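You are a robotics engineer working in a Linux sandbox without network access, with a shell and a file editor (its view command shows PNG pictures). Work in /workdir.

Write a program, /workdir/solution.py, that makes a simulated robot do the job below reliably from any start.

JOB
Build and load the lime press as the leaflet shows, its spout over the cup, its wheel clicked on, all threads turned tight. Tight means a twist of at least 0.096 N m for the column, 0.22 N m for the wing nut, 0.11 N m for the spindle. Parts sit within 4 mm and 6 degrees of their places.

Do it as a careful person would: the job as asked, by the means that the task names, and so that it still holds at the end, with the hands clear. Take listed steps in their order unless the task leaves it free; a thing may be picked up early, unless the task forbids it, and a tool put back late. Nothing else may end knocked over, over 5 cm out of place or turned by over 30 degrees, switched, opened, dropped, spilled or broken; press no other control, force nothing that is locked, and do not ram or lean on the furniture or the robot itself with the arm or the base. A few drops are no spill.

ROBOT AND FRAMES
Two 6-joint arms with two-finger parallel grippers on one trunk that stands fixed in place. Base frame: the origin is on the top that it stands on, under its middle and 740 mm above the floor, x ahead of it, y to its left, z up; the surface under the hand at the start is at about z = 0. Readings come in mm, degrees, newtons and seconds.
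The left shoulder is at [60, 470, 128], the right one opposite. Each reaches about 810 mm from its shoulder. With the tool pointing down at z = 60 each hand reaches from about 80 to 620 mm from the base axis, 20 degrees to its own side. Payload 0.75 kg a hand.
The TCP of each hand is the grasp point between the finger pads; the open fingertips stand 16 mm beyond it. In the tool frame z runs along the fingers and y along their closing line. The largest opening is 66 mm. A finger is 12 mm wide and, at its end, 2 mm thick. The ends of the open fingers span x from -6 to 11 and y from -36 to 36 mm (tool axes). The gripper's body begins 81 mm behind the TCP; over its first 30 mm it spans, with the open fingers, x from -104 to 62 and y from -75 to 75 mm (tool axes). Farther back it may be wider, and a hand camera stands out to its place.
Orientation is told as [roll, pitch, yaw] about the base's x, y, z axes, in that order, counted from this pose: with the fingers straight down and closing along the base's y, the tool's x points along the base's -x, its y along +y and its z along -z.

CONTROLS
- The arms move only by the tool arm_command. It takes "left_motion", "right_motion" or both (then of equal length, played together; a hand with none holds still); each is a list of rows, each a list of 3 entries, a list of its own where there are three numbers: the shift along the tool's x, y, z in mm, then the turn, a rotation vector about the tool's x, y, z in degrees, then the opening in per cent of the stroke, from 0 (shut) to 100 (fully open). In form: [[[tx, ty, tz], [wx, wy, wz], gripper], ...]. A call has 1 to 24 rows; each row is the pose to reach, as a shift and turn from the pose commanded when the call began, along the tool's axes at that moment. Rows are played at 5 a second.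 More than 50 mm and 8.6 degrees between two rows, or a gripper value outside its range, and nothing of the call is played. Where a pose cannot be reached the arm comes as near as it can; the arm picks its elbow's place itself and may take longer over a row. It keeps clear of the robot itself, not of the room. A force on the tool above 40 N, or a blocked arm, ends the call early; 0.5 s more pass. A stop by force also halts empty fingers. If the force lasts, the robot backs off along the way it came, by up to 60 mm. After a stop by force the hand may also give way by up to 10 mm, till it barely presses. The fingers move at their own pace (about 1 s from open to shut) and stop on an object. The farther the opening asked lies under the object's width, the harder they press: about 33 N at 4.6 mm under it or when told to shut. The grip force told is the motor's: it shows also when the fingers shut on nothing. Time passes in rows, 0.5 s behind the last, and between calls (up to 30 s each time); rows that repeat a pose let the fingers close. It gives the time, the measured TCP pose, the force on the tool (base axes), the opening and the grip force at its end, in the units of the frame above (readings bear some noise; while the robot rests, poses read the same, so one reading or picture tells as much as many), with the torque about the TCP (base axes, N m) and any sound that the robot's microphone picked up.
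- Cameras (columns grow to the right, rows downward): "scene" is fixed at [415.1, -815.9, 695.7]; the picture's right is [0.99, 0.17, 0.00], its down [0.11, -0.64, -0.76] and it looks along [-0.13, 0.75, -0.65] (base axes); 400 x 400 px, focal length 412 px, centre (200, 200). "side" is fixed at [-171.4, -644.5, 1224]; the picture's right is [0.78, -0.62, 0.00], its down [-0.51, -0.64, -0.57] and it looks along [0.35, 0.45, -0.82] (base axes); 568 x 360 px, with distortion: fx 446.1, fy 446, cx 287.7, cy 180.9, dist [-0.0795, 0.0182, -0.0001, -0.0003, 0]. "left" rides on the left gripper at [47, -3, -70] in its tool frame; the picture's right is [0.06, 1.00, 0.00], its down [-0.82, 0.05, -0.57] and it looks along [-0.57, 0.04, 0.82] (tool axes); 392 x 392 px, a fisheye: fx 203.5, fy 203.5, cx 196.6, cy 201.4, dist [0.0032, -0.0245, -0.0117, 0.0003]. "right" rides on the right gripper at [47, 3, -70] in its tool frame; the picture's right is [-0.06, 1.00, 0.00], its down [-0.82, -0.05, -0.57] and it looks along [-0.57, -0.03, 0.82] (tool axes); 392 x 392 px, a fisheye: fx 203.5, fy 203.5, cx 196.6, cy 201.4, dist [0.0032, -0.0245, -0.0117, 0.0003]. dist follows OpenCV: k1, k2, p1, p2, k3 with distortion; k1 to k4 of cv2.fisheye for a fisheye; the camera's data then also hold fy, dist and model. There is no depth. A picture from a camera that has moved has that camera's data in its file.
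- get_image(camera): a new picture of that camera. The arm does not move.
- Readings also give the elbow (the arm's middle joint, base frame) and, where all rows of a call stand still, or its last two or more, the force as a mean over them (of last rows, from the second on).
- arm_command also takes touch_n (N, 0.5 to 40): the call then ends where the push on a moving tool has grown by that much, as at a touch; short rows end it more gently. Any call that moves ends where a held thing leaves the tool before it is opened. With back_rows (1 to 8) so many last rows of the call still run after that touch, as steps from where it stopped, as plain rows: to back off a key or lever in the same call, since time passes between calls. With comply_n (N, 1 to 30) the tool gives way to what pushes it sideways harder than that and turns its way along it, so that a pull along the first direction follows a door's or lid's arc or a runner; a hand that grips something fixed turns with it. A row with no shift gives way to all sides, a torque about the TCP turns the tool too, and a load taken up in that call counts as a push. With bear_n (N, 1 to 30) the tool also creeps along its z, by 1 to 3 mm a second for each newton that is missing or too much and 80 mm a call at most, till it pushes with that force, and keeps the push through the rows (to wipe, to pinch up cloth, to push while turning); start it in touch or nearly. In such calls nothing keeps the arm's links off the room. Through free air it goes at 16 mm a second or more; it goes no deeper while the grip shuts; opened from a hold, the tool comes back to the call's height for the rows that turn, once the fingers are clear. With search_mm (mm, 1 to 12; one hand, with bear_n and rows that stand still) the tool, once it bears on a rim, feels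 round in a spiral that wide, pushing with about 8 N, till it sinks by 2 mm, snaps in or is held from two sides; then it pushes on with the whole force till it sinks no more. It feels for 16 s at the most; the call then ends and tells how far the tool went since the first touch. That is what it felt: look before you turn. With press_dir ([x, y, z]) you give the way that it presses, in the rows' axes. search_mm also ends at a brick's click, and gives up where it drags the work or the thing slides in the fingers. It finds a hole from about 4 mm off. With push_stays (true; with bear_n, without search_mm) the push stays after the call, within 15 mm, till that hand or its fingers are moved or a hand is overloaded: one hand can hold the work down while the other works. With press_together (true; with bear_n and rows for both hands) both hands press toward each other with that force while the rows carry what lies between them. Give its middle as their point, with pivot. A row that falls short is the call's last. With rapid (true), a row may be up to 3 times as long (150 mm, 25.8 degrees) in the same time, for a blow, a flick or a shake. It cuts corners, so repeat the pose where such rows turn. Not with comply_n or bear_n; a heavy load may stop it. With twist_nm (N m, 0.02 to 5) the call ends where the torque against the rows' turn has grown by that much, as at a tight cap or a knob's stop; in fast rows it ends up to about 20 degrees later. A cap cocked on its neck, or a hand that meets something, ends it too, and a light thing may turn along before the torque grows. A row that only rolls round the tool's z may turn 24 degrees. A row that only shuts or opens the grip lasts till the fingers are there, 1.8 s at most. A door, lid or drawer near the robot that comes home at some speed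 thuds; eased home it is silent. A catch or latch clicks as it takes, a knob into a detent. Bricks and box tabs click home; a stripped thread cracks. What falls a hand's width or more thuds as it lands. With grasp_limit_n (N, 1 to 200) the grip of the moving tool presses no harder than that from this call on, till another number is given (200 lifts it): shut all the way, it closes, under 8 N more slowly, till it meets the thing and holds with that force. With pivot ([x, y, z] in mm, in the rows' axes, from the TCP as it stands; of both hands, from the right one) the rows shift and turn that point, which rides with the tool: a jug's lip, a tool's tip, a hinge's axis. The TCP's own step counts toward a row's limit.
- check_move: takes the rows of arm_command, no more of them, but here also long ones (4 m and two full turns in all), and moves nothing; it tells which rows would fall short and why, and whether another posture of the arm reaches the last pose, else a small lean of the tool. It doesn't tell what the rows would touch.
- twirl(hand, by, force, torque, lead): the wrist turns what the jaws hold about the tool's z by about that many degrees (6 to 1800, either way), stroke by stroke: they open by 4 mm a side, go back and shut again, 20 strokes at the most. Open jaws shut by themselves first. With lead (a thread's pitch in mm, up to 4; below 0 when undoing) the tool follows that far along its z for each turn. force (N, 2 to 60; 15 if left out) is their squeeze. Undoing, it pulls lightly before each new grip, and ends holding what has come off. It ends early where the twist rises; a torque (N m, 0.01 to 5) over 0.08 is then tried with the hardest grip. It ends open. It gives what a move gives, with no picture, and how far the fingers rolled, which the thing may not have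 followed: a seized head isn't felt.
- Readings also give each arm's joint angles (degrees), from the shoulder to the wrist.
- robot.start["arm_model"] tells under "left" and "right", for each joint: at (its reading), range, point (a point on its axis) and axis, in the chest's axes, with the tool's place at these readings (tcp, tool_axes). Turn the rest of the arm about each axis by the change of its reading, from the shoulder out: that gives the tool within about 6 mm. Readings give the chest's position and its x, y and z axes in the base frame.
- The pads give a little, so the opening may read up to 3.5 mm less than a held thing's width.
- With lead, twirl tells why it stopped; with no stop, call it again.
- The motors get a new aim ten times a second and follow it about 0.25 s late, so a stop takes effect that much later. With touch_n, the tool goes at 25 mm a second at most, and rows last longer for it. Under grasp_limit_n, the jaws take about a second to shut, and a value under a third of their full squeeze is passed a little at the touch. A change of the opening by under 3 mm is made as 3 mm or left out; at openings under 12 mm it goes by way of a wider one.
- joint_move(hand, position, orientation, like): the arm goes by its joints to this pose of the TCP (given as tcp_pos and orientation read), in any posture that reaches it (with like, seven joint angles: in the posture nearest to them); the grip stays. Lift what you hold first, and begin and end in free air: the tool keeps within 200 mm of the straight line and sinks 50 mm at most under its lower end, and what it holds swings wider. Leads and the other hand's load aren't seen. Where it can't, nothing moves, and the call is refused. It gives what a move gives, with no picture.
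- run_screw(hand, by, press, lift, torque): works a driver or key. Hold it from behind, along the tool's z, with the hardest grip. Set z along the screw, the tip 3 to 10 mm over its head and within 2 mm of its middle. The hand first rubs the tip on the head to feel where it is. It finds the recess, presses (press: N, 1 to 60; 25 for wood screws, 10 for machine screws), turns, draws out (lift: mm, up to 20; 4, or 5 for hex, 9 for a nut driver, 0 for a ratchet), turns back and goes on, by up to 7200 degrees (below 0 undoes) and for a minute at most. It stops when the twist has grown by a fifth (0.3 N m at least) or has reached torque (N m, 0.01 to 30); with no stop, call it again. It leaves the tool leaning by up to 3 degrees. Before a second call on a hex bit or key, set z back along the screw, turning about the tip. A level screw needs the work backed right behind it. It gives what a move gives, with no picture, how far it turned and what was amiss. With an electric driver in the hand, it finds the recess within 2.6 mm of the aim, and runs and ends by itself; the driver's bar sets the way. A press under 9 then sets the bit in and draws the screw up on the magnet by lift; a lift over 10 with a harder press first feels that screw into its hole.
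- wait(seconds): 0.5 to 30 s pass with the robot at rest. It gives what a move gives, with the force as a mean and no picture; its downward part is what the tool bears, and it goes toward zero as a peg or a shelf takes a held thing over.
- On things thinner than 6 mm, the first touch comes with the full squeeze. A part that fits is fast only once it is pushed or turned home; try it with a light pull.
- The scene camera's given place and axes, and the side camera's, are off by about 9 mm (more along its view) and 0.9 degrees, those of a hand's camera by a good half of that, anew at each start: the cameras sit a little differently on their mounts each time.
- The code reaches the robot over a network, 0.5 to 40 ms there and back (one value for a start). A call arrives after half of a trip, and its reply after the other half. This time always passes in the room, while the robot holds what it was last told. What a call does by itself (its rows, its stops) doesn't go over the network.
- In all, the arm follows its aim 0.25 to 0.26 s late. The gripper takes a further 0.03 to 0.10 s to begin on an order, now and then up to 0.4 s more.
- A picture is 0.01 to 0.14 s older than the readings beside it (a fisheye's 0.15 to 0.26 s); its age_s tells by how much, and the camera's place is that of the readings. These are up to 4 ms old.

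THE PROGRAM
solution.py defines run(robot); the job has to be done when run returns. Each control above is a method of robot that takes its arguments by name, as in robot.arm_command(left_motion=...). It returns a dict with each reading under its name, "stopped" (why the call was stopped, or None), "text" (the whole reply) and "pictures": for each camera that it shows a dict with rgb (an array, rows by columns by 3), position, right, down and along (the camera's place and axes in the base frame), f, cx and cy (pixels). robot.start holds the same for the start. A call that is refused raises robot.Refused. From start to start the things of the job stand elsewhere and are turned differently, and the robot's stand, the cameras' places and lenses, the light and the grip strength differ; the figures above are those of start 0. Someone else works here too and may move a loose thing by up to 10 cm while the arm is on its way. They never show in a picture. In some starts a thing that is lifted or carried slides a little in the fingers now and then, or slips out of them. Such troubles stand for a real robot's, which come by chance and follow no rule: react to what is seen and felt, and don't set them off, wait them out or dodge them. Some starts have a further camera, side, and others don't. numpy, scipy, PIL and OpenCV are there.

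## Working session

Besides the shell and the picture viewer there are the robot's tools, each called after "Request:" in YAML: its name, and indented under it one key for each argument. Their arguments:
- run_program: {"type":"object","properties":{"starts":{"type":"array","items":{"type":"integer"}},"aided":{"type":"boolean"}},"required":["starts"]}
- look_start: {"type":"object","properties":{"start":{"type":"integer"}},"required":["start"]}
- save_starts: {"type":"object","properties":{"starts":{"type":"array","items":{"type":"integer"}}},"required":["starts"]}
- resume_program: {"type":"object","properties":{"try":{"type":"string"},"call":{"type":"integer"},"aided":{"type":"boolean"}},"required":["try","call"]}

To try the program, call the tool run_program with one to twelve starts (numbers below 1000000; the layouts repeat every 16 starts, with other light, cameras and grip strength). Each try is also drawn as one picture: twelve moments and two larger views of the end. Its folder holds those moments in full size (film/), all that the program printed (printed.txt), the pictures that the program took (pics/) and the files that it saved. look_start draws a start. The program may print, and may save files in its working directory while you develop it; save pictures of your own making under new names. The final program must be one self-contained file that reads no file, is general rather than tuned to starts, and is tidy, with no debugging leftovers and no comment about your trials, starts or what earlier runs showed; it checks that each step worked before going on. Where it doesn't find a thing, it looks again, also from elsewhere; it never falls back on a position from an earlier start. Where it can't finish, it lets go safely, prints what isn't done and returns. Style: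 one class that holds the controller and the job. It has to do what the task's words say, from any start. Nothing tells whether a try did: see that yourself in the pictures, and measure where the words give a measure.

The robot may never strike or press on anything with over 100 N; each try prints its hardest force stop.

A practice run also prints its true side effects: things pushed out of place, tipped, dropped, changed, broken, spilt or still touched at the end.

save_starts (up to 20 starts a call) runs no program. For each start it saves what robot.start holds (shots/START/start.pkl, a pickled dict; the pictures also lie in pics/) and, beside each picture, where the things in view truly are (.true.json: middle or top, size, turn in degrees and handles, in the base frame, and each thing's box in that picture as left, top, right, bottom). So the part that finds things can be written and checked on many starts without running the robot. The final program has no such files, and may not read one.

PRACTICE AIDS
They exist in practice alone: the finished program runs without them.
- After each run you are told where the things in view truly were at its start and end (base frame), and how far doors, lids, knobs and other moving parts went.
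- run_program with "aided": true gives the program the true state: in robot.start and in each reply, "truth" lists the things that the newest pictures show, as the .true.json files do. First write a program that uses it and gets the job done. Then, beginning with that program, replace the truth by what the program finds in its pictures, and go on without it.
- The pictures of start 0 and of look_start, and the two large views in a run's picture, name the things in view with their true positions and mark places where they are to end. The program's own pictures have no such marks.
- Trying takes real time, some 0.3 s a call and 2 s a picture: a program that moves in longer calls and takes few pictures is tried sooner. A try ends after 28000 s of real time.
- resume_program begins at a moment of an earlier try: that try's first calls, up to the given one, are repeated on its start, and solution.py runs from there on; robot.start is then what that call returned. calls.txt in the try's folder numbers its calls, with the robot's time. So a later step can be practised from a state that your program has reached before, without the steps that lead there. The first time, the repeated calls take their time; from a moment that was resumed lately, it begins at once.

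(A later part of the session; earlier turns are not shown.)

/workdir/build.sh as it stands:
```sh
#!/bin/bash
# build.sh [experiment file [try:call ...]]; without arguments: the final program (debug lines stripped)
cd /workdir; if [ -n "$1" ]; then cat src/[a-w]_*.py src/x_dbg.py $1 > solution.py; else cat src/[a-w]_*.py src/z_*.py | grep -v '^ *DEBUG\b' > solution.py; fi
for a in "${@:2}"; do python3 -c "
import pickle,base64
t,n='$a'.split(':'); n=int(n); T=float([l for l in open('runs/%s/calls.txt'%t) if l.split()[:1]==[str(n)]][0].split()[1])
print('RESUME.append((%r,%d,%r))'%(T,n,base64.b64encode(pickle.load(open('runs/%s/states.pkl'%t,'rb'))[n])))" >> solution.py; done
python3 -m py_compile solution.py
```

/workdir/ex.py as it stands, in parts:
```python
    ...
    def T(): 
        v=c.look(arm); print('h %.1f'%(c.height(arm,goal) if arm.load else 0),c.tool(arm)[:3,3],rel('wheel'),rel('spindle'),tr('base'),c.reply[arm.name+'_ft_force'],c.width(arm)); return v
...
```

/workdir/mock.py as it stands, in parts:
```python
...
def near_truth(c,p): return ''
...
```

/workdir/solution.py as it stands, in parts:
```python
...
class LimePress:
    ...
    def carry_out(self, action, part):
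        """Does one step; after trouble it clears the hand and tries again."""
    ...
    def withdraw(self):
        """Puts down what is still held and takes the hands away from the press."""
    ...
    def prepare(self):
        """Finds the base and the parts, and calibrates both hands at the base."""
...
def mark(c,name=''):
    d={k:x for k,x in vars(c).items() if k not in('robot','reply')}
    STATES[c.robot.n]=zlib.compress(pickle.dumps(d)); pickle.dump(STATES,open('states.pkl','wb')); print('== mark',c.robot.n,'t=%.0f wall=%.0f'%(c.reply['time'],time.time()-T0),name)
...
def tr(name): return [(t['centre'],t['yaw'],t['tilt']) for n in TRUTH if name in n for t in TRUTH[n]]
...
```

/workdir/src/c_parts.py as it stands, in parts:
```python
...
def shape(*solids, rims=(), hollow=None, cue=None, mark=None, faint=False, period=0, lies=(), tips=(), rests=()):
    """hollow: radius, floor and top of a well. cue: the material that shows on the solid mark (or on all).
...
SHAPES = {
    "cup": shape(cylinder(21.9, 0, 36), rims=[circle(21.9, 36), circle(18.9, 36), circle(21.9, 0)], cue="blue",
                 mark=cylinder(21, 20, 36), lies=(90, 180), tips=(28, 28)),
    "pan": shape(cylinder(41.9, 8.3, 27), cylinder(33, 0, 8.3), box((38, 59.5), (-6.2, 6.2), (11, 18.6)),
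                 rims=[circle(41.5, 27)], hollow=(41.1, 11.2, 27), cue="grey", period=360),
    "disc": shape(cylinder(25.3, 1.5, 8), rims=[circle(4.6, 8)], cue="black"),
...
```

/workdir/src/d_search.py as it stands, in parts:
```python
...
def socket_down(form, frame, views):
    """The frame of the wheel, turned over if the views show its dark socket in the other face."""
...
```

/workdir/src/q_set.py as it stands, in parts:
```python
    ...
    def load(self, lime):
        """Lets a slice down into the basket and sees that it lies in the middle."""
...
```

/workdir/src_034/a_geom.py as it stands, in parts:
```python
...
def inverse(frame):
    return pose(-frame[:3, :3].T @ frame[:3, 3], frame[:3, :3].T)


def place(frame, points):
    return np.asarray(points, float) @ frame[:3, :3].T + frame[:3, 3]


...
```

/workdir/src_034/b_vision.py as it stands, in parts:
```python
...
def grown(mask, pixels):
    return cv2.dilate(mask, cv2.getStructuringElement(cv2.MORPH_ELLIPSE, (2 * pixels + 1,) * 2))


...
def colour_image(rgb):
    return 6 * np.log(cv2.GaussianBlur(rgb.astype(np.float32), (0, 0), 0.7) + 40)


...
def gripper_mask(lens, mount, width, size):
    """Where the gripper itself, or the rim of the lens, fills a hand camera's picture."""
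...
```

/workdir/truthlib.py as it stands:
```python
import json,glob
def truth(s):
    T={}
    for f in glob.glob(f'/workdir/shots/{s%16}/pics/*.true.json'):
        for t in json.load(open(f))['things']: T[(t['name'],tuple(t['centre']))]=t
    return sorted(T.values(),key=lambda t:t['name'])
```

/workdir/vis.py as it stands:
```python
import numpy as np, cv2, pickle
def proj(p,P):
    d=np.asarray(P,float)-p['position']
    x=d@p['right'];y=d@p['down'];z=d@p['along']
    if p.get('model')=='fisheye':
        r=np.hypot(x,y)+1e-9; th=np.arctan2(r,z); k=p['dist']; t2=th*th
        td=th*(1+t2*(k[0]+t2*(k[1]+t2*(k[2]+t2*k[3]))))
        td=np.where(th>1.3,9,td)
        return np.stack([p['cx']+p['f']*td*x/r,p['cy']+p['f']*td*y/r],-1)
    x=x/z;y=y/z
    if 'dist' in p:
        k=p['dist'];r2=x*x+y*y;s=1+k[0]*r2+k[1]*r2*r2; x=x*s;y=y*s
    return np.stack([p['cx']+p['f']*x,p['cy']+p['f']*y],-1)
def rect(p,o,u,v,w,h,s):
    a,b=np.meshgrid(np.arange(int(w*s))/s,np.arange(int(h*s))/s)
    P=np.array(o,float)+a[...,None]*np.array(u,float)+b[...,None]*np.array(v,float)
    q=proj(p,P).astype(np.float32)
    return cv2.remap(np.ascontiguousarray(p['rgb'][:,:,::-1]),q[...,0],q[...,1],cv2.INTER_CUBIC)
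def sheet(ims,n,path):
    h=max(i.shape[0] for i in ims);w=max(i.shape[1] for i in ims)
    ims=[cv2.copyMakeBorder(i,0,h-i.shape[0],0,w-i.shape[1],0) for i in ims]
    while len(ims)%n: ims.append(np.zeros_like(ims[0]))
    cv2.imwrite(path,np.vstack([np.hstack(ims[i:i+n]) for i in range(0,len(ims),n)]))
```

```bash
cd /workdir && cat src/q_set.py src/r_turn.py
```

```text
    # ------------------------------------------------------------ looking at the press

    def in_view(self, without=()):
        """The parts as they may hide others from a camera, those in the hands included."""
        for arm in self.arms.values():
            if arm.load:
                arm.load.frame = self.tool(arm) @ arm.hold
        return self.placed(without)

    def sight_base(self, view):
        """Takes up where the base stands now; tells whether that is near where it was, or None if it is hidden."""
        self.doubt[24:, 24:] += np.diag([0.8, 0.8, 0.3]) ** 2
        DEBUG and setattr(self, "was", self.base())
        seen = self.learn_from_base(view, (8, 5, 3, 2.5), self.in_view())
        view.arm.local = view.local
        DEBUG and (seen is False or norm(difference(self.base(), self.was)) > 1) and print("  base", seen, difference(self.base(), self.was)[[0, 1, 5]])
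        return seen

    def sight_crossbar(self, views):
        """Takes up where the views show the top of the press; tells whether they do."""
        bar = next(part for part in self.parts if part.kind == "crossbar")
        fitted = [part for part in self.parts if part.seat is not None and part.site.high and part.kind in TOP_RIMS]
        form = crossbar_with([(part.kind, (inverse(bar.seat) @ part.seat)[:3, 3]) for part in fitted])
        hiding = self.in_view([bar, *fitted, *(part for part in self.parts if part.kind == "column")])
        expected = self.base() @ bar.seat
        fits = [fit_part(form, guess, views, (1.5, 1.5, 0.8, 0.2, 0.2, 1), (3, 2.5, 2), hiding=hiding)
                for guess in best_shifts(form, [expected], views, (7.5, 7.5, 0), hiding)]
        best = max(fits, key=lambda result: result.support - 0.015 * norm((result.frame - expected)[:3, 3]))
        DEBUG and (best.support < 0.42 or norm((best.frame - expected)[:2, 3]) > 2.5) and print("  bar %.2f" % best.support, best.count, difference(best.frame, expected)[[0, 1, 2, 5]])
        if best.support < 0.33:
            return False
        self.drift = best.frame @ inverse(expected)
        self.follow_base()
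        return True

    def sight_site(self, arm, site):
        """Takes a look at a site; tells whether the base, and whether the top of the press, may be trusted."""
        view = self.look(arm)
        seen = self.sight_base(view)
        if arm.load:
            self.check_hold(arm, view)
        return seen is not False, not site.high or self.sight_crossbar([view])

    def face(self, arm, site, pose_of):
        """Takes the hand to a pose over a site and makes sure that the site is where it is thought to be."""
        self.travel(arm, pose_of(), pace=36)
        if not all(self.sight_site(arm, site)):
            self.find_base_again(arm)
            self.travel(arm, pose_of(), pace=36)
            if not self.sight_site(arm, site)[1]:
                raise Trouble("the crossbar is not where it should be")

    # ------------------------------------------------------------ setting parts in their places

    def offset(self, part):
        """How far a seated part lies off the middle of its site, in the base's axes."""
        return np.zeros(3) if part is None or part.seat is None else (part.seat - part.site.at)[:3, 3] * [1, 1, 0]

    def goal(self, part):
        """Where a part is to rest: halfway between its site and the middle of the part that it lies in."""
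        return self.press() @ moved(part.site.at, self.offset(part.site.on) / 2)

    def seat(self, part, frame):
        part.frame, part.seat, part.fallen = frame, inverse(self.press()) @ frame, False

    def turns_of(self, part):
        period = 15 if part.kind == "nut" else part.shape.period or 15
        return [pose(rotation=turn(Z * yaw)) for yaw in range(0, 360, period)]

    def height(self, arm, goal):
        """How far the load is above a goal."""
        return place(self.tool(arm) @ arm.hold, arm.grip.point * [1, 1, 0])[2] - goal[2, 3]

    def hold_at(self, arm, goal, height, shift=np.zeros(3)):
        return moved(goal, shift + Z * height) @ inverse(arm.hold)

    def hover(self, arm):
        """Brings the load over its site and takes a look at both; gives its goal, turned as the hand likes it."""
        part, site = arm.load, arm.load.site
        for _ in range(3):
            uprights, before, spins = self.uprights(part), arm.hold, self.turns_of(part)
            strains = [self.end_strain(arm, self.hold_at(arm, self.goal(part) @ spin, site.release), arm.grip,
                                       site.entry + 12 - site.release, uprights, slack=4) for spin in spins]
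            if min(strains) == np.inf:
                raise Trouble(f"the {part.kind} lies badly in the fingers")
            spin = spins[np.argmin(strains)]
            self.face(arm, site, lambda: self.hold_at(arm, self.goal(part) @ spin, site.entry + 12))
            if norm(difference(arm.hold, before)[3:]) < 6:
                break
        return self.goal(part) @ spin

    def press_to(self, arm, goal, height):
        """Lowers the load towards a height; gives the height that it gets to."""
        start = self.height(arm, goal)
        heights = list(np.linspace(start, height, int(abs(start - height) / 3) + 2)[1:]) + [height]
        self.run_joints(arm, [joints_for(arm.shoulder, self.hold_at(arm, goal, h)) for h in heights], contact=True)
        return self.height(arm, goal)

    def poke(self, arm, goal):
        """Lowers the load onto its seat from just above; gives the height at which it comes to rest."""
        site = arm.load.site
        self.slide(arm, self.hold_at(arm, goal, site.entry + 7), 5)
        self.settle(arm, self.hold_at(arm, goal, site.entry + 3), max(0.6, site.step / 2.5))
        error = (self.tool(arm) @ arm.hold)[:3, 3] - goal[:3, 3]
        if norm(error[:2]) > 5:
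            raise Trouble(f"the {arm.load.kind} cannot be brought over its place")
        reached = self.press_to(arm, goal, max(site.entry - 6.5, -2.5))
        if site.entry - SURELY_IN < reached < site.entry + 3 and (self.reply[arm.name + "_ft_force"][2] < 6 or site.push > 9):
            reached = self.press_to(arm, goal, max(site.entry - site.push, -site.push / 2))
        DEBUG and print("  poke", (goal - self.goal(arm.load))[:3, 3], "at", error, "reached %.1f" % (reached - site.entry), self.reply[arm.name + "_ft_force"])
        return reached

    def feed(self, arm, goal):
        """Pokes the load at its seat until it sinks past the entry; gives the goal as it has been felt.

        Where it does not go in at once, the height of the rim tells how far off the camera has been along its line
        of sight, and the load is tried in widening rings round the place that follows from that.
        """
        site, tool = arm.load.site, self.tool(arm)
        sight = unit(goal[:3, 3] + Z * site.entry - place(tool, arm.mount[:3, 3]))
        rim = self.poke(arm, goal) if site.sink > 3 else -np.inf
        if -np.inf < rim < site.entry - SURELY_IN:
            return goal
        if rim < site.entry - 2:
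            rim = self.poke(arm, moved(goal, unit(tool[:3, 1] * [1, 1, 0]) * (4.5 if site.sink > 3 else 6)))
        error = np.clip(rim - site.entry, -4, 6)
        goal = moved(goal, Z * error + (error - 0.4) * np.array([*sight[:2], 0]) * sight[2] / max(sight[2] ** 2, 0.5))
        rings = [ring * site.step * turn(Z * (at + 30 * ring)) @ X for ring in (1, 2) for at in range(0, 360, 60 // ring)]
        for shift in [np.zeros(3)] + rings[:18 if arm.load.attempt else 6]:
            sunk = self.poke(arm, moved(goal, shift)) < site.entry - site.sink
            if arm.load.kind in SWIVELS:
                self.check_swivel(arm)
            if sunk:
                return moved(goal, shift)
        self.slide(arm, self.hold_at(arm, goal, site.entry + 12), 5)
        raise Trouble(f"the {arm.load.kind} does not go into its place")

    def check_swivel(self, arm):
        """Makes sure that poking has not swivelled the load between the pads."""
        before = arm.hold
        self.check_hold(arm, self.look(arm))
        change = difference(arm.hold, before)
        if norm(change[:3]) > 7 or norm(change[3:]) > 14:
            raise Trouble(f"the {arm.load.kind} has swivelled in the fingers")
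        arm.hold = before

    def lower(self, arm, goal):
        """Lowers the load from over its seat and lets go of it."""
        part, site = arm.load, arm.load.site
        if site.release >= site.entry:
            self.settle(arm, self.hold_at(arm, goal, site.entry + 3))
            self.settle(arm, self.hold_at(arm, goal, site.release))
        else:
            felt = self.feed(arm, goal)
            if self.height(arm, felt) > site.release + 1 and site.sink > 3:
                self.press_to(arm, felt, site.release)
        self.let_go(arm, min(arm.grip.opening, arm.grip.width + (4.5 if part.kind == "lime" else 9)))
        self.seat(part, moved(goal, Z * site.release * (part.kind in THREADS)))
        self.grip(arm, OPEN)

    def set_in(self, part):
        """Takes up a part, unless a hand holds it already, and sets it on its site."""
        arm = self.holder(part) or self.pick(part)
        self.lower(arm, self.hover(arm))

    def holder(self, part):
        return next((arm for arm in self.arms.values() if arm.load is part), None)

    def two_views(self, part):
        """Two views of a part in the press, by the hand that is there unless the other one can see much more of it."""
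        def cost(arm):
            return min((cost for cost, _ in self.vantages(arm, part, views)), default=np.inf) + 70 * (arm is not self.busy)

        views = [self.look(self.busy)] if self.busy else []
        views = [view for view in views if self.share_hidden(part, view.camera[:3, 3]) < 0.8]
        while len(views) < 2:
            arm = self.busy if self.busy and cost(self.busy) < 150 else min(self.arms.values(), key=cost)
            views.append(self.look_at(arm, part, views))
        return views

    def inspect(self, part, views):
        """Tells whether the views show a part on its seat; if they do not, it counts as loose again."""
        form, site = part.shape, part.site
        for view in views:
            self.sight_base(view)
        views = [self.aligned(view) for view in views]
        if site.high:
            self.sight_crossbar(views)
        goal, hiding = self.goal(part), self.in_view([part])
        rise = np.clip(part.frame[2, 3] - goal[2, 3], 0, site.release) * (part.kind in THREADS)
        guess = pose(goal[:3, 3] + Z * rise, turn(Z * heading(part.frame[:3, 0])))
        seated = refit(form, spun(form, guess), views, (site.slack[0] + 2, site.slack[0] + 2, 1), 0.4, hiding)
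        if form.period == 360:
            seated = fit_spout(form, seated.frame, views, hiding)
        loose = refit(form, [pose(guess[:3, 3], seated.frame[:3, :3])], views, (7.5, 7.5, 12), 4, hiding)
        found = loose if 0.85 * loose.support > seated.support else seated
        offset = (inverse(self.press()) @ found.frame - site.at)[:3, 3] * [1, 1, 0]
        above, yaw = (found.frame - guess)[2, 3], heading(found.frame[:3, 0]) - heading(goal[:3, 0])
        errors = [max(norm(offset), norm(offset - self.offset(site.on))), above, -above, angle(found.frame[:3, 2], Z),
                  abs(wrap(yaw)) * (form.period == 360)]
        DEBUG and print("  inspect", part.kind, "%.2f %.2f" % (seated.support, loose.support), offset[:2], np.array(errors))
        if found.support < 0.25 or (errors > site.slack * (1 + 0.18 * part.attempt)).any():
            part.frame, part.seat, part.fallen = found.frame, None, True
            return False
        offset *= min(1.0, site.play / (norm(offset) + 1e-6))
        self.seat(part, self.press() @ moved(site.at, offset + Z * rise) @ pose(rotation=turn(Z * yaw * (part.kind != "crossbar"))))
        return True

    def turns_up(self, part):
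        """Tells whether a part that has given trouble rests on its seat after all."""
        if not part.fallen or self.holder(part):
            return False
        self.find_base_again(self.busy or self.nearest_arm(self.goal(part)[:3, 3]))
        views = self.locate(part)
        return norm((part.frame - self.goal(part))[:2, 3]) < 12 and self.inspect(part, views)

    def stack(self, part):
        """Sets a part in its place and sees that it sits there."""
        if not self.turns_up(part):
            if part.seat is None:
                self.set_in(part)
            if not self.inspect(part, self.two_views(part)):
                raise Trouble(f"the {part.kind} does not sit in its place")

    def aim(self, pan):
        """Sees that the spout points at the middle of the cup, and swings it there if it does not."""
        for count in range(3):
            views = self.two_views(Data(kind="spout", shape=SPOUT, frame=pan.frame @ SPOUT_AT))
            for view in views:
                self.sight_base(view)
            found = fit_spout(pan.shape, pan.frame, [self.aligned(view) for view in views], self.in_view([pan]), 39)
            self.seat(pan, pose(pan.frame[:3, 3], turn(Z * heading(found.frame[:3, 0]))))
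            DEBUG and print("  spout %.2f %.1f" % (found.support, wrap(heading(pan.seat[:3, 0]) - 180)), near_truth(self, pan))
            if angle(pan.seat[:3, 0], pan.site.at[:3, 0]) < 2.5 + 0.5 * (count + pan.attempt):
                return
            self.swing(pan)
        raise Trouble("the spout is not over the cup")

    def swing(self, pan):
        """Turns the pan on its seat with the spout between the fingers."""
        def aimed():
            return pose(pan.frame[:3, 3], self.goal(pan)[:3, :3])

        obstacles, back = self.uprights(pan) + [(pan.frame, pan.shape.solids[:2])], pose(-Z * 35)
        options = [(grip.cost + sum(self.strain(arm, frame @ tool, (grip.opening, grip.width), obstacles)
                                    for frame in (pan.frame, aimed()) for tool in (grip.tool, grip.tool @ back)), arm, grip)
                   for arm in self.arms.values() for grip in GRIPS["spout"]]
        cost, arm, grip = min(options, key=lambda option: option[0])
        DEBUG and print("  swing", arm.name, grip.lean, "cost %.0f" % cost)
        if cost == np.inf:
            raise Trouble("no hand can reach the spout")
        self.face(arm, pan.site, lambda: pan.frame @ grip.tool @ back)
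        arm.opening = grip.opening
        self.slide(arm, pan.frame @ grip.tool @ pose(-Z * 12), 6)
        self.settle(arm, pan.frame @ grip.tool, 1.2)
        self.grip(arm, grip.width + 4.5, grasp_limit_n=grip.squeeze)
        self.settle(arm, aimed() @ grip.tool, 0.6, 2)
        self.grip(arm, grip.width)
        self.let_go(arm, grip.opening, 35)
        self.seat(pan, aimed())
        self.grip(arm, OPEN)

    def load(self, lime):
        """Lets a slice down into the basket and sees that it lies in the middle."""
        basket = lime.site.on
        if basket.seat is None:
            self.stack(basket)
        self.stack(lime)
        for _ in range(2 * (lime.attempt < 3)):
            if max(norm(self.offset(lime)), norm(self.offset(lime) - self.offset(basket))) > 2.7:
                self.centre(lime, basket)
                self.stack(basket)
                self.stack(lime)

    def centre(self, lime, basket):
        """Lifts the basket off the disc and pushes a slice to the middle with its wall."""
        plan = self.plan(basket, arms=[self.busy])
        if plan:
            arm = self.grasp(basket, plan, self.two_views(basket))
            goal, lift = pose(self.goal(basket)[:3, 3], turn(Z * heading(basket.frame[:3, 0]))), basket.site.entry + 4
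            self.slide(arm, moved(self.tool(arm), Z * lift), 4)
            self.sight_site(arm, basket.site)
            goal[:3, 3] = self.goal(basket)[:3, 3]
            push = unit((goal - lime.frame)[:3, 3] * [1, 1, 0]) * LIME_ROOM
            self.settle(arm, self.hold_at(arm, goal, lift, 0.5 * push), 1.0, 2)
            self.settle(arm, self.hold_at(arm, goal, lift, push), 0.7, 1)
            DEBUG and print("  centre", push, (self.tool(arm) @ arm.hold - goal)[:3, 3])
            self.lower(arm, goal)

    # ------------------------------------------------------------ turning threads

    def over(self, arm, point, depth, roll):
        """The most upright tool pose that has a point between the pads, with the wrist at this roll."""
        azimuth = heading(point - arm.shoulder)
        for lean in np.arange(0, 40, 0.5):
            axes = tool_axes(azimuth, lean)
            tool = pose(point - axes[:, 2] * (PAD[2] - depth), axes)
            if norm(tool[:3, 3] - HAND_LENGTH * tool[:3, 2] - arm.shoulder) < 599:
                break
        return tool @ pose(rotation=turn(Z * roll))

    def twist(self, arm):
        """The torque that the wrist exerts clockwise."""
        return -float(self.read_pose(arm.name)[:3, 2] @ self.reply[arm.name + "_moment"])

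    def wrist(self, arm):
        return self.read_joints(arm)[5]

    def roll(self, arm, by, pace=23.0, **options):
        """Rolls the wrist; gives how far it has gone."""
        start = self.wrist(arm)
        steps = np.linspace(0, by, int(abs(by) / pace) + 2)[1:]
        self.send(arm, [pose(rotation=turn(Z * step)) for step in steps], **options)
        return self.wrist(arm) - start

    def to_go(self, part):
        """How far a threaded part has still to go down."""
        return (part.seat - part.site.at)[2, 3]

    def round_thread(self, arm, part, roll, rise=0.0):
        """The tool pose with the fingers round a threaded part, or that far above."""
        thread = THREADS[part.kind]
        depth = min(thread.depth, self.to_go(part) + thread.height - 3)
        return self.over(arm, part.frame[:3, 3] + Z * (thread.height + rise), depth, roll) @ pose(-X * thread.shift)

    def stroke(self, arm, part):
        """The wrist's roll at the start of a stroke, and the stroke's length.

        A nut is held between its wings. A leaning hand keeps its pads nearly upright until the thread has taken well.
        """
        if part.kind == "nut":
            return wrap(heading(part.frame[:3, 3] - arm.shoulder) - heading(part.frame[:3, 0]) + 60, 180) - 60, 180.0
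        turns = (part.site.release - self.to_go(part)) / THREADS[part.kind].pitch
        lean = angle(self.round_thread(arm, part, 0)[:3, 2], -Z)
        half = np.degrees(np.arcsin(min(1.0, (4 + 7 * turns) / max(lean, 1.0))))
        return -half, 2 * half

    def wrist_friction(self, arm):
        """The torque that it takes to roll the empty hand."""
        self.roll(arm, -20)
        readings = []
        for _ in range(4):
            self.roll(arm, 5)
            readings.append(self.twist(arm))
        return float(np.clip(np.median(readings), 0.02, 0.2))

    def fasten(self, part):
        """Sets a threaded part on its thread and turns it down until it is tight."""
        if not self.turns_up(part) and part.seat is None:
            self.set_in(part)
        thread, arm = THREADS[part.kind], self.nearest_arm(part.frame[:3, 3])
        start, clear = self.stroke(arm, part)[0], part.shape.height - thread.height + thread.depth + 10
        self.face(arm, part.site, lambda: self.round_thread(arm, part, start, clear))
        self.grip(arm, thread.opening, grasp_limit_n=thread.squeeze)
        friction = self.wrist_friction(arm)
        self.slide(arm, self.round_thread(arm, part, start, clear / 2), 8)
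        DEBUG and print("  wind", part.kind, arm.name, "lean %.1f" % angle(self.tool(arm)[:3, 2], -Z), "start %.0f friction %.2f" % (start, friction))
        try:
            self.wind(arm, part, friction)
        finally:
            self.grip(arm, thread.opening, grasp_limit_n=200)
            self.slide(arm, moved(self.tool(arm), Z * clear), 12)
            self.grip(arm, OPEN)

    def wind(self, arm, part, friction):
        """Turns a part down its thread, stroke by stroke, and tightens it at the end."""
        thread, site, overdue = THREADS[part.kind], part.site, 0.0
        for count in range(32):
            self.regrip(arm, part, thread.squeeze, look=count % 2 == 0)
            if part.kind == "spindle" and self.to_go(part) > site.release - 3:
                self.slide(arm, moved(self.tool(arm), -Z * 5), 3, contact=True)
            near_end = self.to_go(part) < 0.2 * site.release
            length = min(self.stroke(arm, part)[1], 160 - self.wrist(arm))
            gone = self.turn_down(arm, part, length, pace=12.0 if near_end else 23.0, twist_nm=thread.notice)
            overdue += gone * (self.to_go(part) < 0.01)
            DEBUG and print("  stroke %d gone %.0f left %.1f M %.2f w %.1f" % (count, gone, self.to_go(part), self.twist(arm), self.width(arm)), difference(self.tool(arm), self.round_thread(arm, part, self.wrist(arm)))[:3], near_truth(self, part))
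            if (self.reply["stopped"] or overdue > 300) and self.tighten(arm, part, friction):
                if self.to_go(part) < 0.2 * site.release or self.tighten(arm, part, friction, anew=True):
                    return self.seat(part, moved(part.frame, -Z * self.to_go(part)))
            if overdue > 1100:
                break
        part.seat, part.fallen = None, True
        raise Trouble(f"the {part.kind} does not get tight")

    def holds(self, arm, part):
        """Whether the opening tells that the fingers are on the round body of a threaded part."""
        low, high = THREADS[part.kind].held
        return low < self.width(arm) < high

    def regrip(self, arm, part, squeeze, look=False, start=None):
        """Opens the fingers, rolls them back, centres them anew round a threaded part and shuts them on it.

        Round a nut they roll well above the crossbar, and a quarter turn on where they have met its wings.
        """
        thread, winged = THREADS[part.kind], part.kind == "nut"
        for attempt, along in enumerate((0, 0, 0, 2.5, -2.5)):
            roll = self.stroke(arm, part)[0] if start is None else start
            if self.width(arm) < thread.opening - 3:
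                self.grip(arm, thread.opening)
            if winged:
                arm.opening = 62
                self.slide(arm, self.round_thread(arm, part, self.wrist(arm), 9), 5)
            if abs(roll - self.wrist(arm)) > 4:
                self.roll(arm, roll - self.wrist(arm))
            if (look or attempt) and not any(self.sight_site(arm, part.site)):
                raise Trouble("the press has been moved")
            arm.opening = thread.opening
            goal = self.round_thread(arm, part, roll) @ pose(-X * along)
            error = difference(self.tool(arm), goal)
            if norm(error[:2]) > 1.0 or abs(error[2]) > 2.0:
                self.settle(arm, goal)
            self.grip(arm, thread.width - 4.7, grasp_limit_n=squeeze)
            if self.holds(arm, part):
                return
            DEBUG and print("  missed", self.width(arm), difference(self.tool(arm), goal)[:3])
            if winged and self.width(arm) > 24:
                self.seat(part, pose(part.frame[:3, 3], turn(Z * heading(self.tool(arm)[:3, 1]))))
        part.seat, part.fallen = None, True
        raise Trouble(f"the {part.kind} is not on its thread")

    def turn_down(self, arm, part, by, **options):
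        """Turns a held part on its thread and notes how far it has come; gives the turn."""
        gone = self.roll(arm, by, **options)
        drop = min(THREADS[part.kind].pitch * gone / 360, self.to_go(part))
        self.seat(part, pose(part.frame[:3, 3] - Z * drop, turn(Z * heading(self.tool(arm)[:3, 0]))))
        return gone

    def tighten(self, arm, part, friction, anew=False):
        """Turns on in small steps with the full squeeze; tells whether the thread holds the wanted torque.

        The fingers slip on a round part before its thread can come to harm; a nut is turned by its wings.
        """
        winged, tight, torques = part.kind == "nut", THREADS[part.kind].tight, []
        if anew or not winged or self.wrist(arm) > 45 or not self.holds(arm, part):
            self.regrip(arm, part, 200, look=anew, start=None if winged else -25.0)
        self.grip(arm, THREADS[part.kind].width - 8, grasp_limit_n=200)
        while self.holds(arm, part) and self.wrist(arm) < 160 and len(torques) < (28 if winged else 10):
            self.turn_down(arm, part, 4 if winged else 5)
            torques.append(self.twist(arm) - friction)
            if torques[-1] > tight if winged else len(torques) > 4 and np.median(torques[-4:]) > tight:
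                DEBUG and print("  tight", np.array(torques).round(2).tolist(), "w", self.width(arm), near_truth(self, part))
                return self.holds(arm, part)
            if len(torques) > 5 and max(torques[-5:]) < 0.07:
                break
        DEBUG and print("  not tight", np.array(torques).round(2).tolist(), "w", self.width(arm), near_truth(self, part))
        return False

    # ------------------------------------------------------------ the wheel

    def click_on(self, wheel):
        """Sets the wheel on the spindle's peg and presses on it with the fingertips until it clicks."""
        if not self.turns_up(wheel) and wheel.seat is None:
            self.clicked = False
            self.set_in(wheel)

        def top():
            return place(self.goal(wheel), Z * (wheel.shape.height + wheel.site.release))

        arm = self.nearest_arm(top())
        if not self.clicked:
            self.face(arm, wheel.site, lambda: self.over(arm, top() + Z * 22, 0, 0))
            self.grip(arm, 0, grasp_limit_n=200)
            self.settle(arm, self.over(arm, top() + Z * 3, 0, 0), 1.2)
            for force in (8, 14, 20, 25, 30, 30):
                self.send(arm, [np.eye(4)] * 6, bear_n=force, press_dir=(-self.tool(arm)[2, :3]).tolist())
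                off = place(self.tool(arm), Z * PAD[2]) - top()
                DEBUG and print("  press", force, off, self.reply[arm.name + "_ft_force"], self.clicked)
                if self.clicked or norm(off[:2]) > 12 or off[2] < -10:
                    break
            self.slide(arm, moved(self.tool(arm), Z * 12), 6)
            self.slide(arm, self.over(arm, top() + Z * 30, 0, 0), 10)
            self.grip(arm, OPEN)
        if not self.inspect(wheel, self.two_views(wheel)) or not self.clicked:
            raise Trouble("the wheel has not clicked on")
```

```bash
cd /workdir && cat > ex_full.py <<'EOF'
def experiment(c):
    if not c.parts: c.prepare(); c.done=0; mark(c)
    steps=c.steps()
    try:
        for i,(f,p) in enumerate(steps):
            if i>=c.done:
                c.carry_out(f,p); c.done=i+1
                if f!=c.move_off: print('TRUE',f.__name__,p.kind,near_truth(c,p),tr('base')); mark(c,p.kind)
        out='ALL DONE'
    except Trouble as e: out='FAILED %s'%e
    finally: c.withdraw()
    print(' '*2400); print(out)
EOF
cat ex_drop.py; cat mock.py; cat t52.py; cat t64.py; ./build.sh ex_full.py; python3 lint.py solution.py | grep -v "unused local\|bad call shape"
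```

```text
import random
def with_drop(c,chosen,rng):
    hover=c.hover; send=c.send
    def dropping(arm,rows,**o):
        k=rng.choice([0,0,1,1,2]); op=min(OPEN,arm.grip.width+14)/OPEN*100
        R=[[r[:3,3].tolist(),turn_vector(r[:3,:3]).tolist(),op if i>=k else 0] for i,r in enumerate(rows[:k+3])]
        c.send=send; c.reply=c.robot.arm_command(**{arm.name+'_motion':R},**o); arm.opening=op*OPEN/100
        part=arm.load; print('DROP',part.kind,k,c.robot.n); c.dropped=(part,c.robot.n)
        try: c.lose(arm)
        finally:
            arm.play=np.zeros(6)
    def hov(arm):
        if any(arm.load is p for p in chosen):
            chosen[:]=[p for p in chosen if p is not arm.load]; c.send=dropping
        try: return hover(arm)
        finally: c.send=send
    c.hover=hov
def experiment(c):
    rng=random.Random(int(sum(c.reply['left_tcp_pos'])*10))
    c.prepare(); mark(c)
    steps=c.steps(); W=dict(column=.75,crossbar=.6,wheel=.6,spindle=.4,cup=.3,pan=.35,disc=.3,basket=.3,plunger=.35,lime=.15,washer=.25,nut=.1)
    chosen=[p for p in c.parts if rng.random()<W[p.kind]]; print('CHOSEN',[p.kind for p in chosen]); with_drop(c,chosen,rng)
    _mark=lambda n: mark(Data(**{k:x for k,x in vars(c).items() if k not in('hover','send','dropped','locate')}),n)
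    locate=c.locate
    def loc(part,arm=None):
        d=getattr(c,'dropped',None); c.dropped=None
        if d: _mark('dropped '+part.kind)
        try: return locate(part,arm)
        finally:
            if d: print('FOUND',part.kind,None if part.frame is None else (place(part.frame,part.shape.middle),round(angle(part.frame[:3,2],Z))),tr(part.kind))
    c.locate=loc; out=None
    try:
        for f,p in steps:
            try:
                if out is None or f==c.move_off:
                    c.carry_out(f,p)
                    if f!=c.move_off: p.done=1; print('TRUE',p.kind,near_truth(c,p)); _mark(p.kind)
                elif any(p is q for q in chosen):
                    try: c.hover(c.pick(p))
                    except Trouble as e: print(e); c.recover(False)
                    arm=c.pick(p); print('REPICKED',p.kind); c.put_down(arm,p.source)
            except (Trouble,c.robot.Refused) as e:
                print('FAILED',e); out=out or 'FAILED %s'%e; c.withdraw()
    finally: c.withdraw()
    print(' '*2400); print(out or 'ALL DONE')
"""Smoke test: kinematic fake robot, stubbed vision, random troubles. usage: mock.py layout p seed"""
import sys,random
from off import *
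s=int(sys.argv[1]); PR=float(sys.argv[2]); random.seed(int(sys.argv[3])); DEBUG=len(sys.argv)>4
def near_truth(c,p): return ''
L=load(f'008_start{s}'); c=ctl(L); c.started=False; c.drift=np.eye(4); c.busy=None; c.clicked=False
for a in c.arms.values(): a.load=a.hold=a.grip=None; a.local=np.zeros(6); a.opening=OPEN
c.reply={'left_grip_width':66,'right_grip_width':66}
c.take_stock([c.aligned(v) for v in L.views[:14]]); c.started=True
bad=lambda k=1:random.random()<PR*k
def callers():
    f=sys._getframe(1); out={}
    while f: out.setdefault(f.f_code.co_name,f.f_locals); f=f.f_back
    return out
class R:
    class Refused(Exception): pass
    def __init__(s):
        s.q={h:joints_for(a.shoulder,c.facing(a,10,270,230)) for h,a in c.arms.items()}; s.w={h:66. for h in HANDS}; s.n=0; s.m=0; s.turned={}
        s.cmd={h:forward(a.shoulder,s.q[h]+sag(a.shoulder,s.q[h])) for h,a in c.arms.items()}
    def rep(s,**k):
        s.n+=1; r=dict(stopped=None,text='',time=s.n,**{})
        for h,a in c.arms.items():
            T=forward(a.shoulder,s.q[h]); M=T[:3,:3]@DOWN
            r[h+'_tcp_pos']=T[:3,3]; r[h+'_orientation']=np.degrees([np.arctan2(M[2,1],M[2,2]),-np.arcsin(M[2,0]),np.arctan2(M[1,0],M[0,0])])
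            r[h+'_grip_width']=s.w[h]; r[h+'_grip_force']=0; r[h+'_ft_force']=np.zeros(3); r[h+'_moment']=-T[:3,2]*s.m
        r.update(k); return r
    def check_move(s,**k): return dict(text='')
    def wait(s,**k): return s.rep()
    def get_image(s,camera): return dict(pictures={camera:dict(rgb=L.views[0].rgb)})
    def arm_command(s,**k):
        h=[h for h in HANDS if h+'_motion' in k][0]; a=c.arms[h]; rows=k[h+'_motion']; assert 0<len(rows)<25,len(rows); C=callers(); x={}; s.m=0.05
        last=np.eye(4); lim=3 if k.get('rapid') else 1
        for t,w,g in rows:
            assert 0<=g<=100; now=pose(t,turn(w)); d=difference(now,last); last=now
            assert norm(d[:3])<=50*lim and (norm(d[3:])<=8.6*lim or (norm(d[3:5])<1e-3 and abs(d[5])<=24)),(d,list(C))
        s.cmd[h]=s.cmd[h]@last; q=joints_for(a.shoulder,s.cmd[h]); q=q-sag(a.shoulder,q); q=q-sag(a.shoulder,q)+sag(a.shoulder,q+sag(a.shoulder,q))
        s.q[h]=np.clip(s.q[h],q-JOINT_PLAY,q+JOINT_PLAY); want=g*OPEN/100; stop=0
        if 'grasp' in C and want==0: stop=0 if bad() else C['grasp']['grip'].width-1
        elif a.load: stop=0 if bad(.05) else a.grip.width-1
        elif 'wind' in C:
            p=C['wind']['part']; stop=0 if bad(.3) else THREADS[p.kind].width-1
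            if 'turn_down' in C:
                s.turned[id(p)]=s.turned.get(id(p),0)+C['turn_down']['by']
                if s.turned[id(p)]>(2150 if p.kind=='nut' else 1400): s.m=0.5; x=dict(stopped='twist' if 'twist_nm' in k else None)
                elif 'twist_nm' in k and bad(.3): x=dict(stopped='twist')
        s.w[h]=max(want,stop)
        if 'bear_n' in k and k['bear_n']>=20 and not bad(3): x=dict(heard='snap')
        if 'travel' in C and bad(.05): x=dict(stopped='force')
        if x.get('stopped'): s.cmd[h]=forward(a.shoulder,s.q[h])
        return s.rep(**x)
c.robot=R(); c.reply=c.robot.rep()
def fit(sights,frames_of,information,reaches,start=None):
    x=np.zeros(len(information)); F=frames_of(x)
    for si,f in zip(sights,F): assert len(si.edges(inverse(f)[:3,3]))
    if 'inspect' in callers() and len(x)<20 and bad(): x[:2]=3.3
    return Data(x=x,information=information,support=0.7 if not blind[0] else 0.1,count=100)
blind=[0]; _look=LimePress.look
def look(c,arm): blind[0]=bad(.5); return _look(c,arm)
LimePress.look=look
def best_shifts(form,guesses,views,span,hiding=(),count=3): return [guesses[len(guesses)//2 if len(guesses)>60 and len(guesses)!=72 else -1 if len(guesses)==5 else 0]]
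def rest_near(form,frame,*a,**k): return Data(frame=frame,support=0.1 if blind[0] else 0.7,count=100)
def rest_anyhow(*a): return Data(frame=np.eye(4),support=0.0,count=100)
def rest_freely(*a): return Data(frame=np.eye(4),support=0.0,count=100)
def aim_spout(form,frame,*a,**k): return Data(frame=frame,support=0.7)
def colour_match(*a): return .8
home={id(p):p.frame for p in c.parts}
LimePress.spot=lambda c,p,views:[home[id(p)]] if views and not bad() else []
LimePress.prepare=lambda c:None
_poke=LimePress.poke
def poke(c,arm,goal):
    r=_poke(c,arm,goal); return arm.load.site.entry if norm((goal-c.goal(arm.load))[:2,3])>4 or bad(3) else r
LimePress.poke=poke
def find_patch(*a,**k): return None if bad(5) else c.base()@pose(rotation=turn(Z*90))
import dev,off
for m in (dev,off):
    for n in 'fit best_shifts rest_near rest_anyhow aim_spout colour_match find_patch DEBUG near_truth'.split(): setattr(m,n,globals()[n])
_tr=LimePress.travel
def travel(c,arm,goal,pace=48.):
    try: _tr(c,arm,goal,pace)
    except Trouble as e:
        if "free way" in str(e):
            ob,ca=c.obstacles([arm.load]),c.carried_points(arm); print("   ",list(callers())[1:5],arm.load and arm.load.kind,c.tool(arm)[:3,3],goal[:3,3],[round(c.clearance(arm,q,ob,ca),1) for q in (c.joints(arm),joints_for(arm.shoulder,goal))])
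        raise
LimePress.travel=travel
t=time.time(); c.build(); print('calls',c.robot.n,'%.0fs'%(time.time()-t))
from off import *
import zlib,re
def state(run,n):
    S=pickle.load(open(f'runs/{run}/states.pkl','rb')); c=LimePress.__new__(LimePress); vars(c).update(pickle.loads(zlib.decompress(S[n])))
    for p in c.parts: p.shape=SHAPES[p.kind]
    for k,b in c.boards.items(): b.shape=TRAY if k=='tray' else BOARD
    c.reply={'left_grip_width':66,'right_grip_width':66}
    return c
def cases(s):
    run=f'032_start{s}'; T=open(f'runs/{run}/printed.txt').read()
    for m in re.finditer(r'TOPPLED (\w+) \[\((\[.*?\]), (.*?), (.*?)\)\]\n== mark (\d+)(?:.|\n)*?== mark (\d+)',T):
        yield run,m[1],np.array(eval(m[2])),float(m[4]),int(m[5]),int(m[6])
def outlined_places(form, views, points, tilts):
    """Poses at which the shape's outline meets most edges, in the squares round points on the floor, as (contrast, frame)."""
    steps, found = np.arange(-27, 28, 3.0), []
    shifts = np.array(list(itertools.product(steps, steps, [0])))
    fields = {id(view): edge_field(view.image) * (view.blocked == 0)[..., None] for view in views}
    for point in points:
        showing = best_views(form, pose(point), views, 3)
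        for tilt in tilts if showing else ():
            guesses = [pose(point, turn(Z * yaw)) @ resting(form, tilt) for yaw in range(0, 360 if tilt % 180 else 1, 20)]
            scores = np.zeros((len(guesses), len(shifts)))
            for view, (guess, score) in itertools.product(showing, zip(guesses, scores)):
                edges = place(guess, outline(form, place(inverse(guess), view.camera[:3, 3]), spacing=0.022))
                score += edges_met(view, fields[id(view)], edges, shifts) / (len(edges) + 10) / max(2, len(showing))
            guess, shift = np.unravel_index(scores.argmax(), scores.shape)
            found.append((scores.max(), moved(guesses[guess], shifts[shift])))
    return sorted(found, key=lambda entry: -entry[0])
if __name__=='__main__':
  for s in map(int,sys.argv[1:]):
    L=None
    for run,kind,pt,tilt,a,b in cases(s):
        if kind=='cup': continue
        L=L or load(run); c=state(run,a); part=[p for p in c.parts if p.kind==kind][0]
        V=[v for v in L.views if a<v.n<b]; sv=[v for v in V if v.tag=='survey']
        for name,views in (('near',V[:2]),('s0',sv[:8]),('s1',sv[8:16])):
            if not views: continue
            known=c.placed([part])+[(c.base(),BASE.solids[1:]+LEAFLET.solids)]
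            masked=[]
            for view in views:
                cover=np.zeros_like(view.blocked)
                for frame,solids in known: paint(cover,view.lens,inverse(view.camera)@frame,solids)
                masked.append(Data(**{**vars(view),"blocked":view.blocked|grown(cover,2)}))
            t=time.time(); pts=[np.array([x,y,0.]) for x in range(0,600,55) for y in range(-550,551,55)]
            pts=[p+Z*c.floor_under(p) for p in pts]
            tilts=(0,) if tilt%180==0 else part.shape.lies
            if tilts!=(0,): pts=[p for p in pts if norm(p[:2]-pt[:2])<150]
            F=[f for f in outlined_places(part.shape,masked,pts,tilts) if c.is_free(place(f[1],part.shape.middle),part)]
            d=[norm((place(f,part.shape.middle)-pt)[:2]) for _,f in F]; r=next((i for i,x in enumerate(d) if x<15),None)
            print(s,kind,pt,tilt,name,'rank',r,'score %.2f'%F[r][0] if r is not None else '','top',[round(f[0],2) for f in F[:4]],'%.0fs'%(time.time()-t),flush=True)
from off import *
from t52 import state
def near_truth(c,p): return ''
for run,mk,kind,idx,src in (('033_start20',384,'column',(84,85),(470,-100)),('033_start30',448,'column',(86,87),(465,-251)),('033_start16',184,'basket',(44,45),(445,132))):
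    L=load(run); c=state(run,mk); part=min([p for p in c.parts if p.kind==kind],key=lambda p:norm(p.frame[:2,3]-src)); part.fallen=True
    c.allowed=lambda *a:True
    V=[L.views[i] for i in idx]; t=time.time(); F=c.spot(part,V); print([place(f,part.shape.middle).round() for f in F[:3]],time.time()-t)
    for part.frame in F[:3][::-1]:
        t=time.time(); print(c.measure(part,V),'%.0fs'%(time.time()-t))
    t=time.time(); p=c.plan(part); print(p and (p.arm.name,p.grip.lean,p.grip.point,p.cost,p.tool[:3,2]),time.time()-t)
unused globals ['STUD_TOP', 'say', 'P', 'run']
dup []
no attr was 2022
no attr was 2022
unused methods ['__init__', 'build']
clash set()
```

```bash
cd /workdir && grep -n "STUD_TOP" src/*; sed -i 's/aim_spout/fit_spout/g' mock.py; sed -i 's/def best_shifts(form,guesses,views,span,hiding=(),count=3)/def best_shifts(form,guesses,views,span,hiding=(),count=3,step=1.5)/' mock.py; cat off.py dev.py | head -80; (timeout 550 python3 mock.py 0 0.0 1 2>&1 | tail -20) & (timeout 550 python3 mock.py 3 0.08 2 2>&1 | tail -30); wait
```

```text
src/c_parts.py:23:PLATE_TOP, RING_AT, PRESS_AT, STUD_SPAN, STUD_TOP = 18.0, -45.1, 22.9, 70.0, 34.0
src/c_parts.py:26:STUDS = [cylinder(3.7, PLATE_TOP, STUD_TOP, (PRESS_AT, side * STUD_SPAN)) for side in (1, -1)]
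from dev import *
for f in sorted(glob.glob('/workdir/src/[m-w]_*.py'))[:1]: exec(compile(''.join(open(g).read() for g in sorted(glob.glob('/workdir/src/[m-w]_*.py'))),'cls','exec'))
KIND={'slice':'lime'}
def kind_of(t): k=t['name'].split()[-1]; return KIND.get(k,k)
def ctl(L,n=14):
    c=LimePress.__new__(LimePress); c.arms={v.arm.name:v.arm for v in L.views}; c.errors=L.errors; c.doubt=L.doubt; c.base_guess=L.base_guess; c.boards={}; c.parts=[]
    for h in HANDS:
        V=[v for v in L.views if v.arm.name==h]; w=white_of(V[:4]); [setattr(v.arm,"white",w) for v in V]
    return c
import pickle,glob,sys,time
for f in sorted(glob.glob('/workdir/src/[a-l]_*.py')): exec(compile(open(f).read(),f,'exec'))
from vis import sheet
np.set_printoptions(precision=2,suppress=True,linewidth=200)
SH={'left':np.array([60.,470,128]),'right':np.array([60.,-470,128])}
def rd(d,h):
    r,p,y=d[h+'_orientation']; return pose(d[h+'_tcp_pos'],turn(Z*y)@turn(Y*p)@turn(X*r)@DOWN)
def lens_of(p): return Data(f=p['f'],centre=np.array([p['cx'],p['cy']]),dist=p['dist'])
def cam_of(p):
    u,_,v=np.linalg.svd(np.array([p['right'],p['down'],p['along']]).T); return pose(p['position'],u@v)
def hand_of(p,d): return min(HANDS,key=lambda h:norm(p['position']-np.array(d[h+'_tcp_pos'])))
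def draw(rgb,pts,c=None,half=60,k=4,gamma=.8):
    c=np.round(np.median(pts[0],0) if c is None else c).astype(int); c=np.clip(c,half,392-half)
    a=(255*(rgb[c[1]-half:c[1]+half,c[0]-half:c[0]+half,::-1]/255.)**gamma).astype(np.uint8); a=cv2.resize(a,None,fx=k,fy=k,interpolation=cv2.INTER_CUBIC)
    for P,col in zip(pts,[(0,255,0),(255,0,255),(255,255,0),(0,0,255)]):
        for u in (P-c+half+.5)*k:
            if np.all(np.isfinite(u)) and np.abs(u).max()<1e4: cv2.circle(a,(int(u[0]*8-4),int(u[1]*8-4)),7,col,-1,cv2.LINE_AA,3)
    return a
from truthlib import truth
def load(path):
    L=pickle.load(open(f'/workdir/runs/{path}/log.pkl','rb'))
    for v in L.views:
        v.image=colour_image(v.rgb); v.blocked=grown(gripper_mask(v.lens,v.mount,v.width,v.rgb.shape[:2]),3)
    L.base=nudged(L.base_guess,np.r_[L.errors[24:26],0,0,0,L.errors[26]])
    return L
def up(v,g=.8): return np.ascontiguousarray((255*(v.rgb[::-1,::-1,::-1]/255.)**g).astype(np.uint8))
The press is built and loaded.
calls 786 38s
the basket does not sit in its place.
the crossbar has slipped out of the fingers.
the crossbar is not in the fingers.
The press is built and loaded.
calls 911 39s
```

```bash
cd /workdir && cat > t70.py <<'EOF'
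from off import *
import os
np.set_printoptions(precision=1)
form=SHAPES['wheel']
for run in sorted(glob.glob('runs/03[34]_start*')):
    run=run[5:]
    if not os.path.exists(f'runs/{run}/log.pkl'): continue
    L=pickle.load(open(f'/workdir/runs/{run}/log.pkl','rb'))
    # pairs of look_at views aimed at the wheel
    out=[]
    V=L.views
    for i in range(len(V)-1):
        a,b=V[i],V[i+1]
        if a.tag!='look_at' or b.tag!='look_at' or a.load: continue
        W=[f for k,f in a.parts if k=='wheel' and f is not None]
        if not W: continue
        m=place(W[0],form.middle)
        d=[place(inverse(v.camera),m) for v in (a,b)]
        if all(abs(x[0])<15 and x[2]>100 and abs(x[1]/x[2]+0.3)<0.25 for x in d):
            for v in (a,b): v.image=colour_image(v.rgb); v.blocked=grown(gripper_mask(v.lens,v.mount,v.width,v.rgb.shape[:2]),3)
            nxt=V[min(i+2,len(V)-1)]; F=[f for k,f in nxt.parts if k=='wheel'][0]
            if F is None: F=W[0]
            r=socket_down(form,F,[a,b]); T=[t for t in (a.truth['things'] if isinstance(a.truth,dict) else a.truth or []) if 'wheel' in t['name']]
            out.append((i,round(F[2,2],2),round(r[2,2],2),T and T[0]['tilt']))
    print(run,out,flush=True)
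EOF
python3 t70.py
```

```text
033_start16 []
033_start17 [(199, np.float64(1.0), np.float64(1.0), [])]
033_start18 [(139, np.float64(1.0), np.float64(1.0), [])]
033_start20 []
033_start21 [(157, np.float64(0.97), np.float64(0.97), [])]
033_start23 [(165, np.float64(1.0), np.float64(1.0), [])]
033_start24 [(164, np.float64(1.0), np.float64(1.0), [])]
033_start25 [(153, np.float64(1.0), np.float64(1.0), [])]
033_start27 [(182, np.float64(1.0), np.float64(1.0), [])]
033_start28 [(163, np.float64(1.0), np.float64(1.0), 0)]
033_start30 []
033_start31 [(179, np.float64(1.0), np.float64(1.0), [])]
034_start32 [(254, np.float64(0.97), np.float64(0.97), [])]
034_start33 [(196, np.float64(1.0), np.float64(1.0), []), (201, np.float64(1.0), np.float64(1.0), []), (203, np.float64(1.0), np.float64(1.0), []), (204, np.float64(1.0), np.float64(1.0), []), (205, np.float64(1.0), np.float64(1.0), []), (210, np.float64(0.99), np.float64(0.99), []), (212, np.float64(0.85), np.float64(-0.85), []), (213, np.float64(0.85), np.float64(-0.85), []), (214, np.float64(0.81), np.float64(-0.81), []), (221, np.float64(0.78), np.float64(-0.78), []), (222, np.float64(0.78), np.float64(0.78), []), (223, np.float64(0.8), np.float64(-0.8), []), (230, np.float64(0.8), np.float64(-0.8), []), (231, np.float64(0.8), np.float64(0.8), []), (232, np.float64(0.81), np.float64(-0.81), [])]
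034_start34 [(157, np.float64(1.0), np.float64(1.0), []), (160, np.float64(1.0), np.float64(1.0), [])]
034_start35 [(180, np.float64(1.0), np.float64(1.0), [])]
034_start36 [(233, np.float64(1.0), np.float64(1.0), []), (238, np.float64(1.0), np.float64(1.0), []), (239, np.float64(1.0), np.float64(1.0), []), (240, np.float64(1.0), np.float64(1.0), [])]
034_start37 []
034_start38 [(181, np.float64(0.98), np.float64(0.98), 11), (184, np.float64(0.98), np.float64(0.98), 12)]
034_start39 [(353, np.float64(1.0), np.float64(1.0), []), (354, np.float64(1.0), np.float64(1.0), []), (355, np.float64(1.0), np.float64(1.0), []), (358, np.float64(1.0), np.float64(1.0), [])]
034_start42 [(182, np.float64(1.0), np.float64(1.0), []), (185, np.float64(0.95), np.float64(0.95), [])]
034_start45 []
034_start46 [(332, np.float64(1.0), np.float64(1.0), []), (337, np.float64(1.0), np.float64(1.0), []), (338, np.float64(1.0), np.float64(1.0), []), (339, np.float64(1.0), np.float64(1.0), [])]
034_start47 [(174, np.float64(1.0), np.float64(1.0), []), (179, np.float64(1.0), np.float64(1.0), []), (180, np.float64(1.0), np.float64(1.0), []), (181, np.float64(1.0), np.float64(1.0), [])]
```

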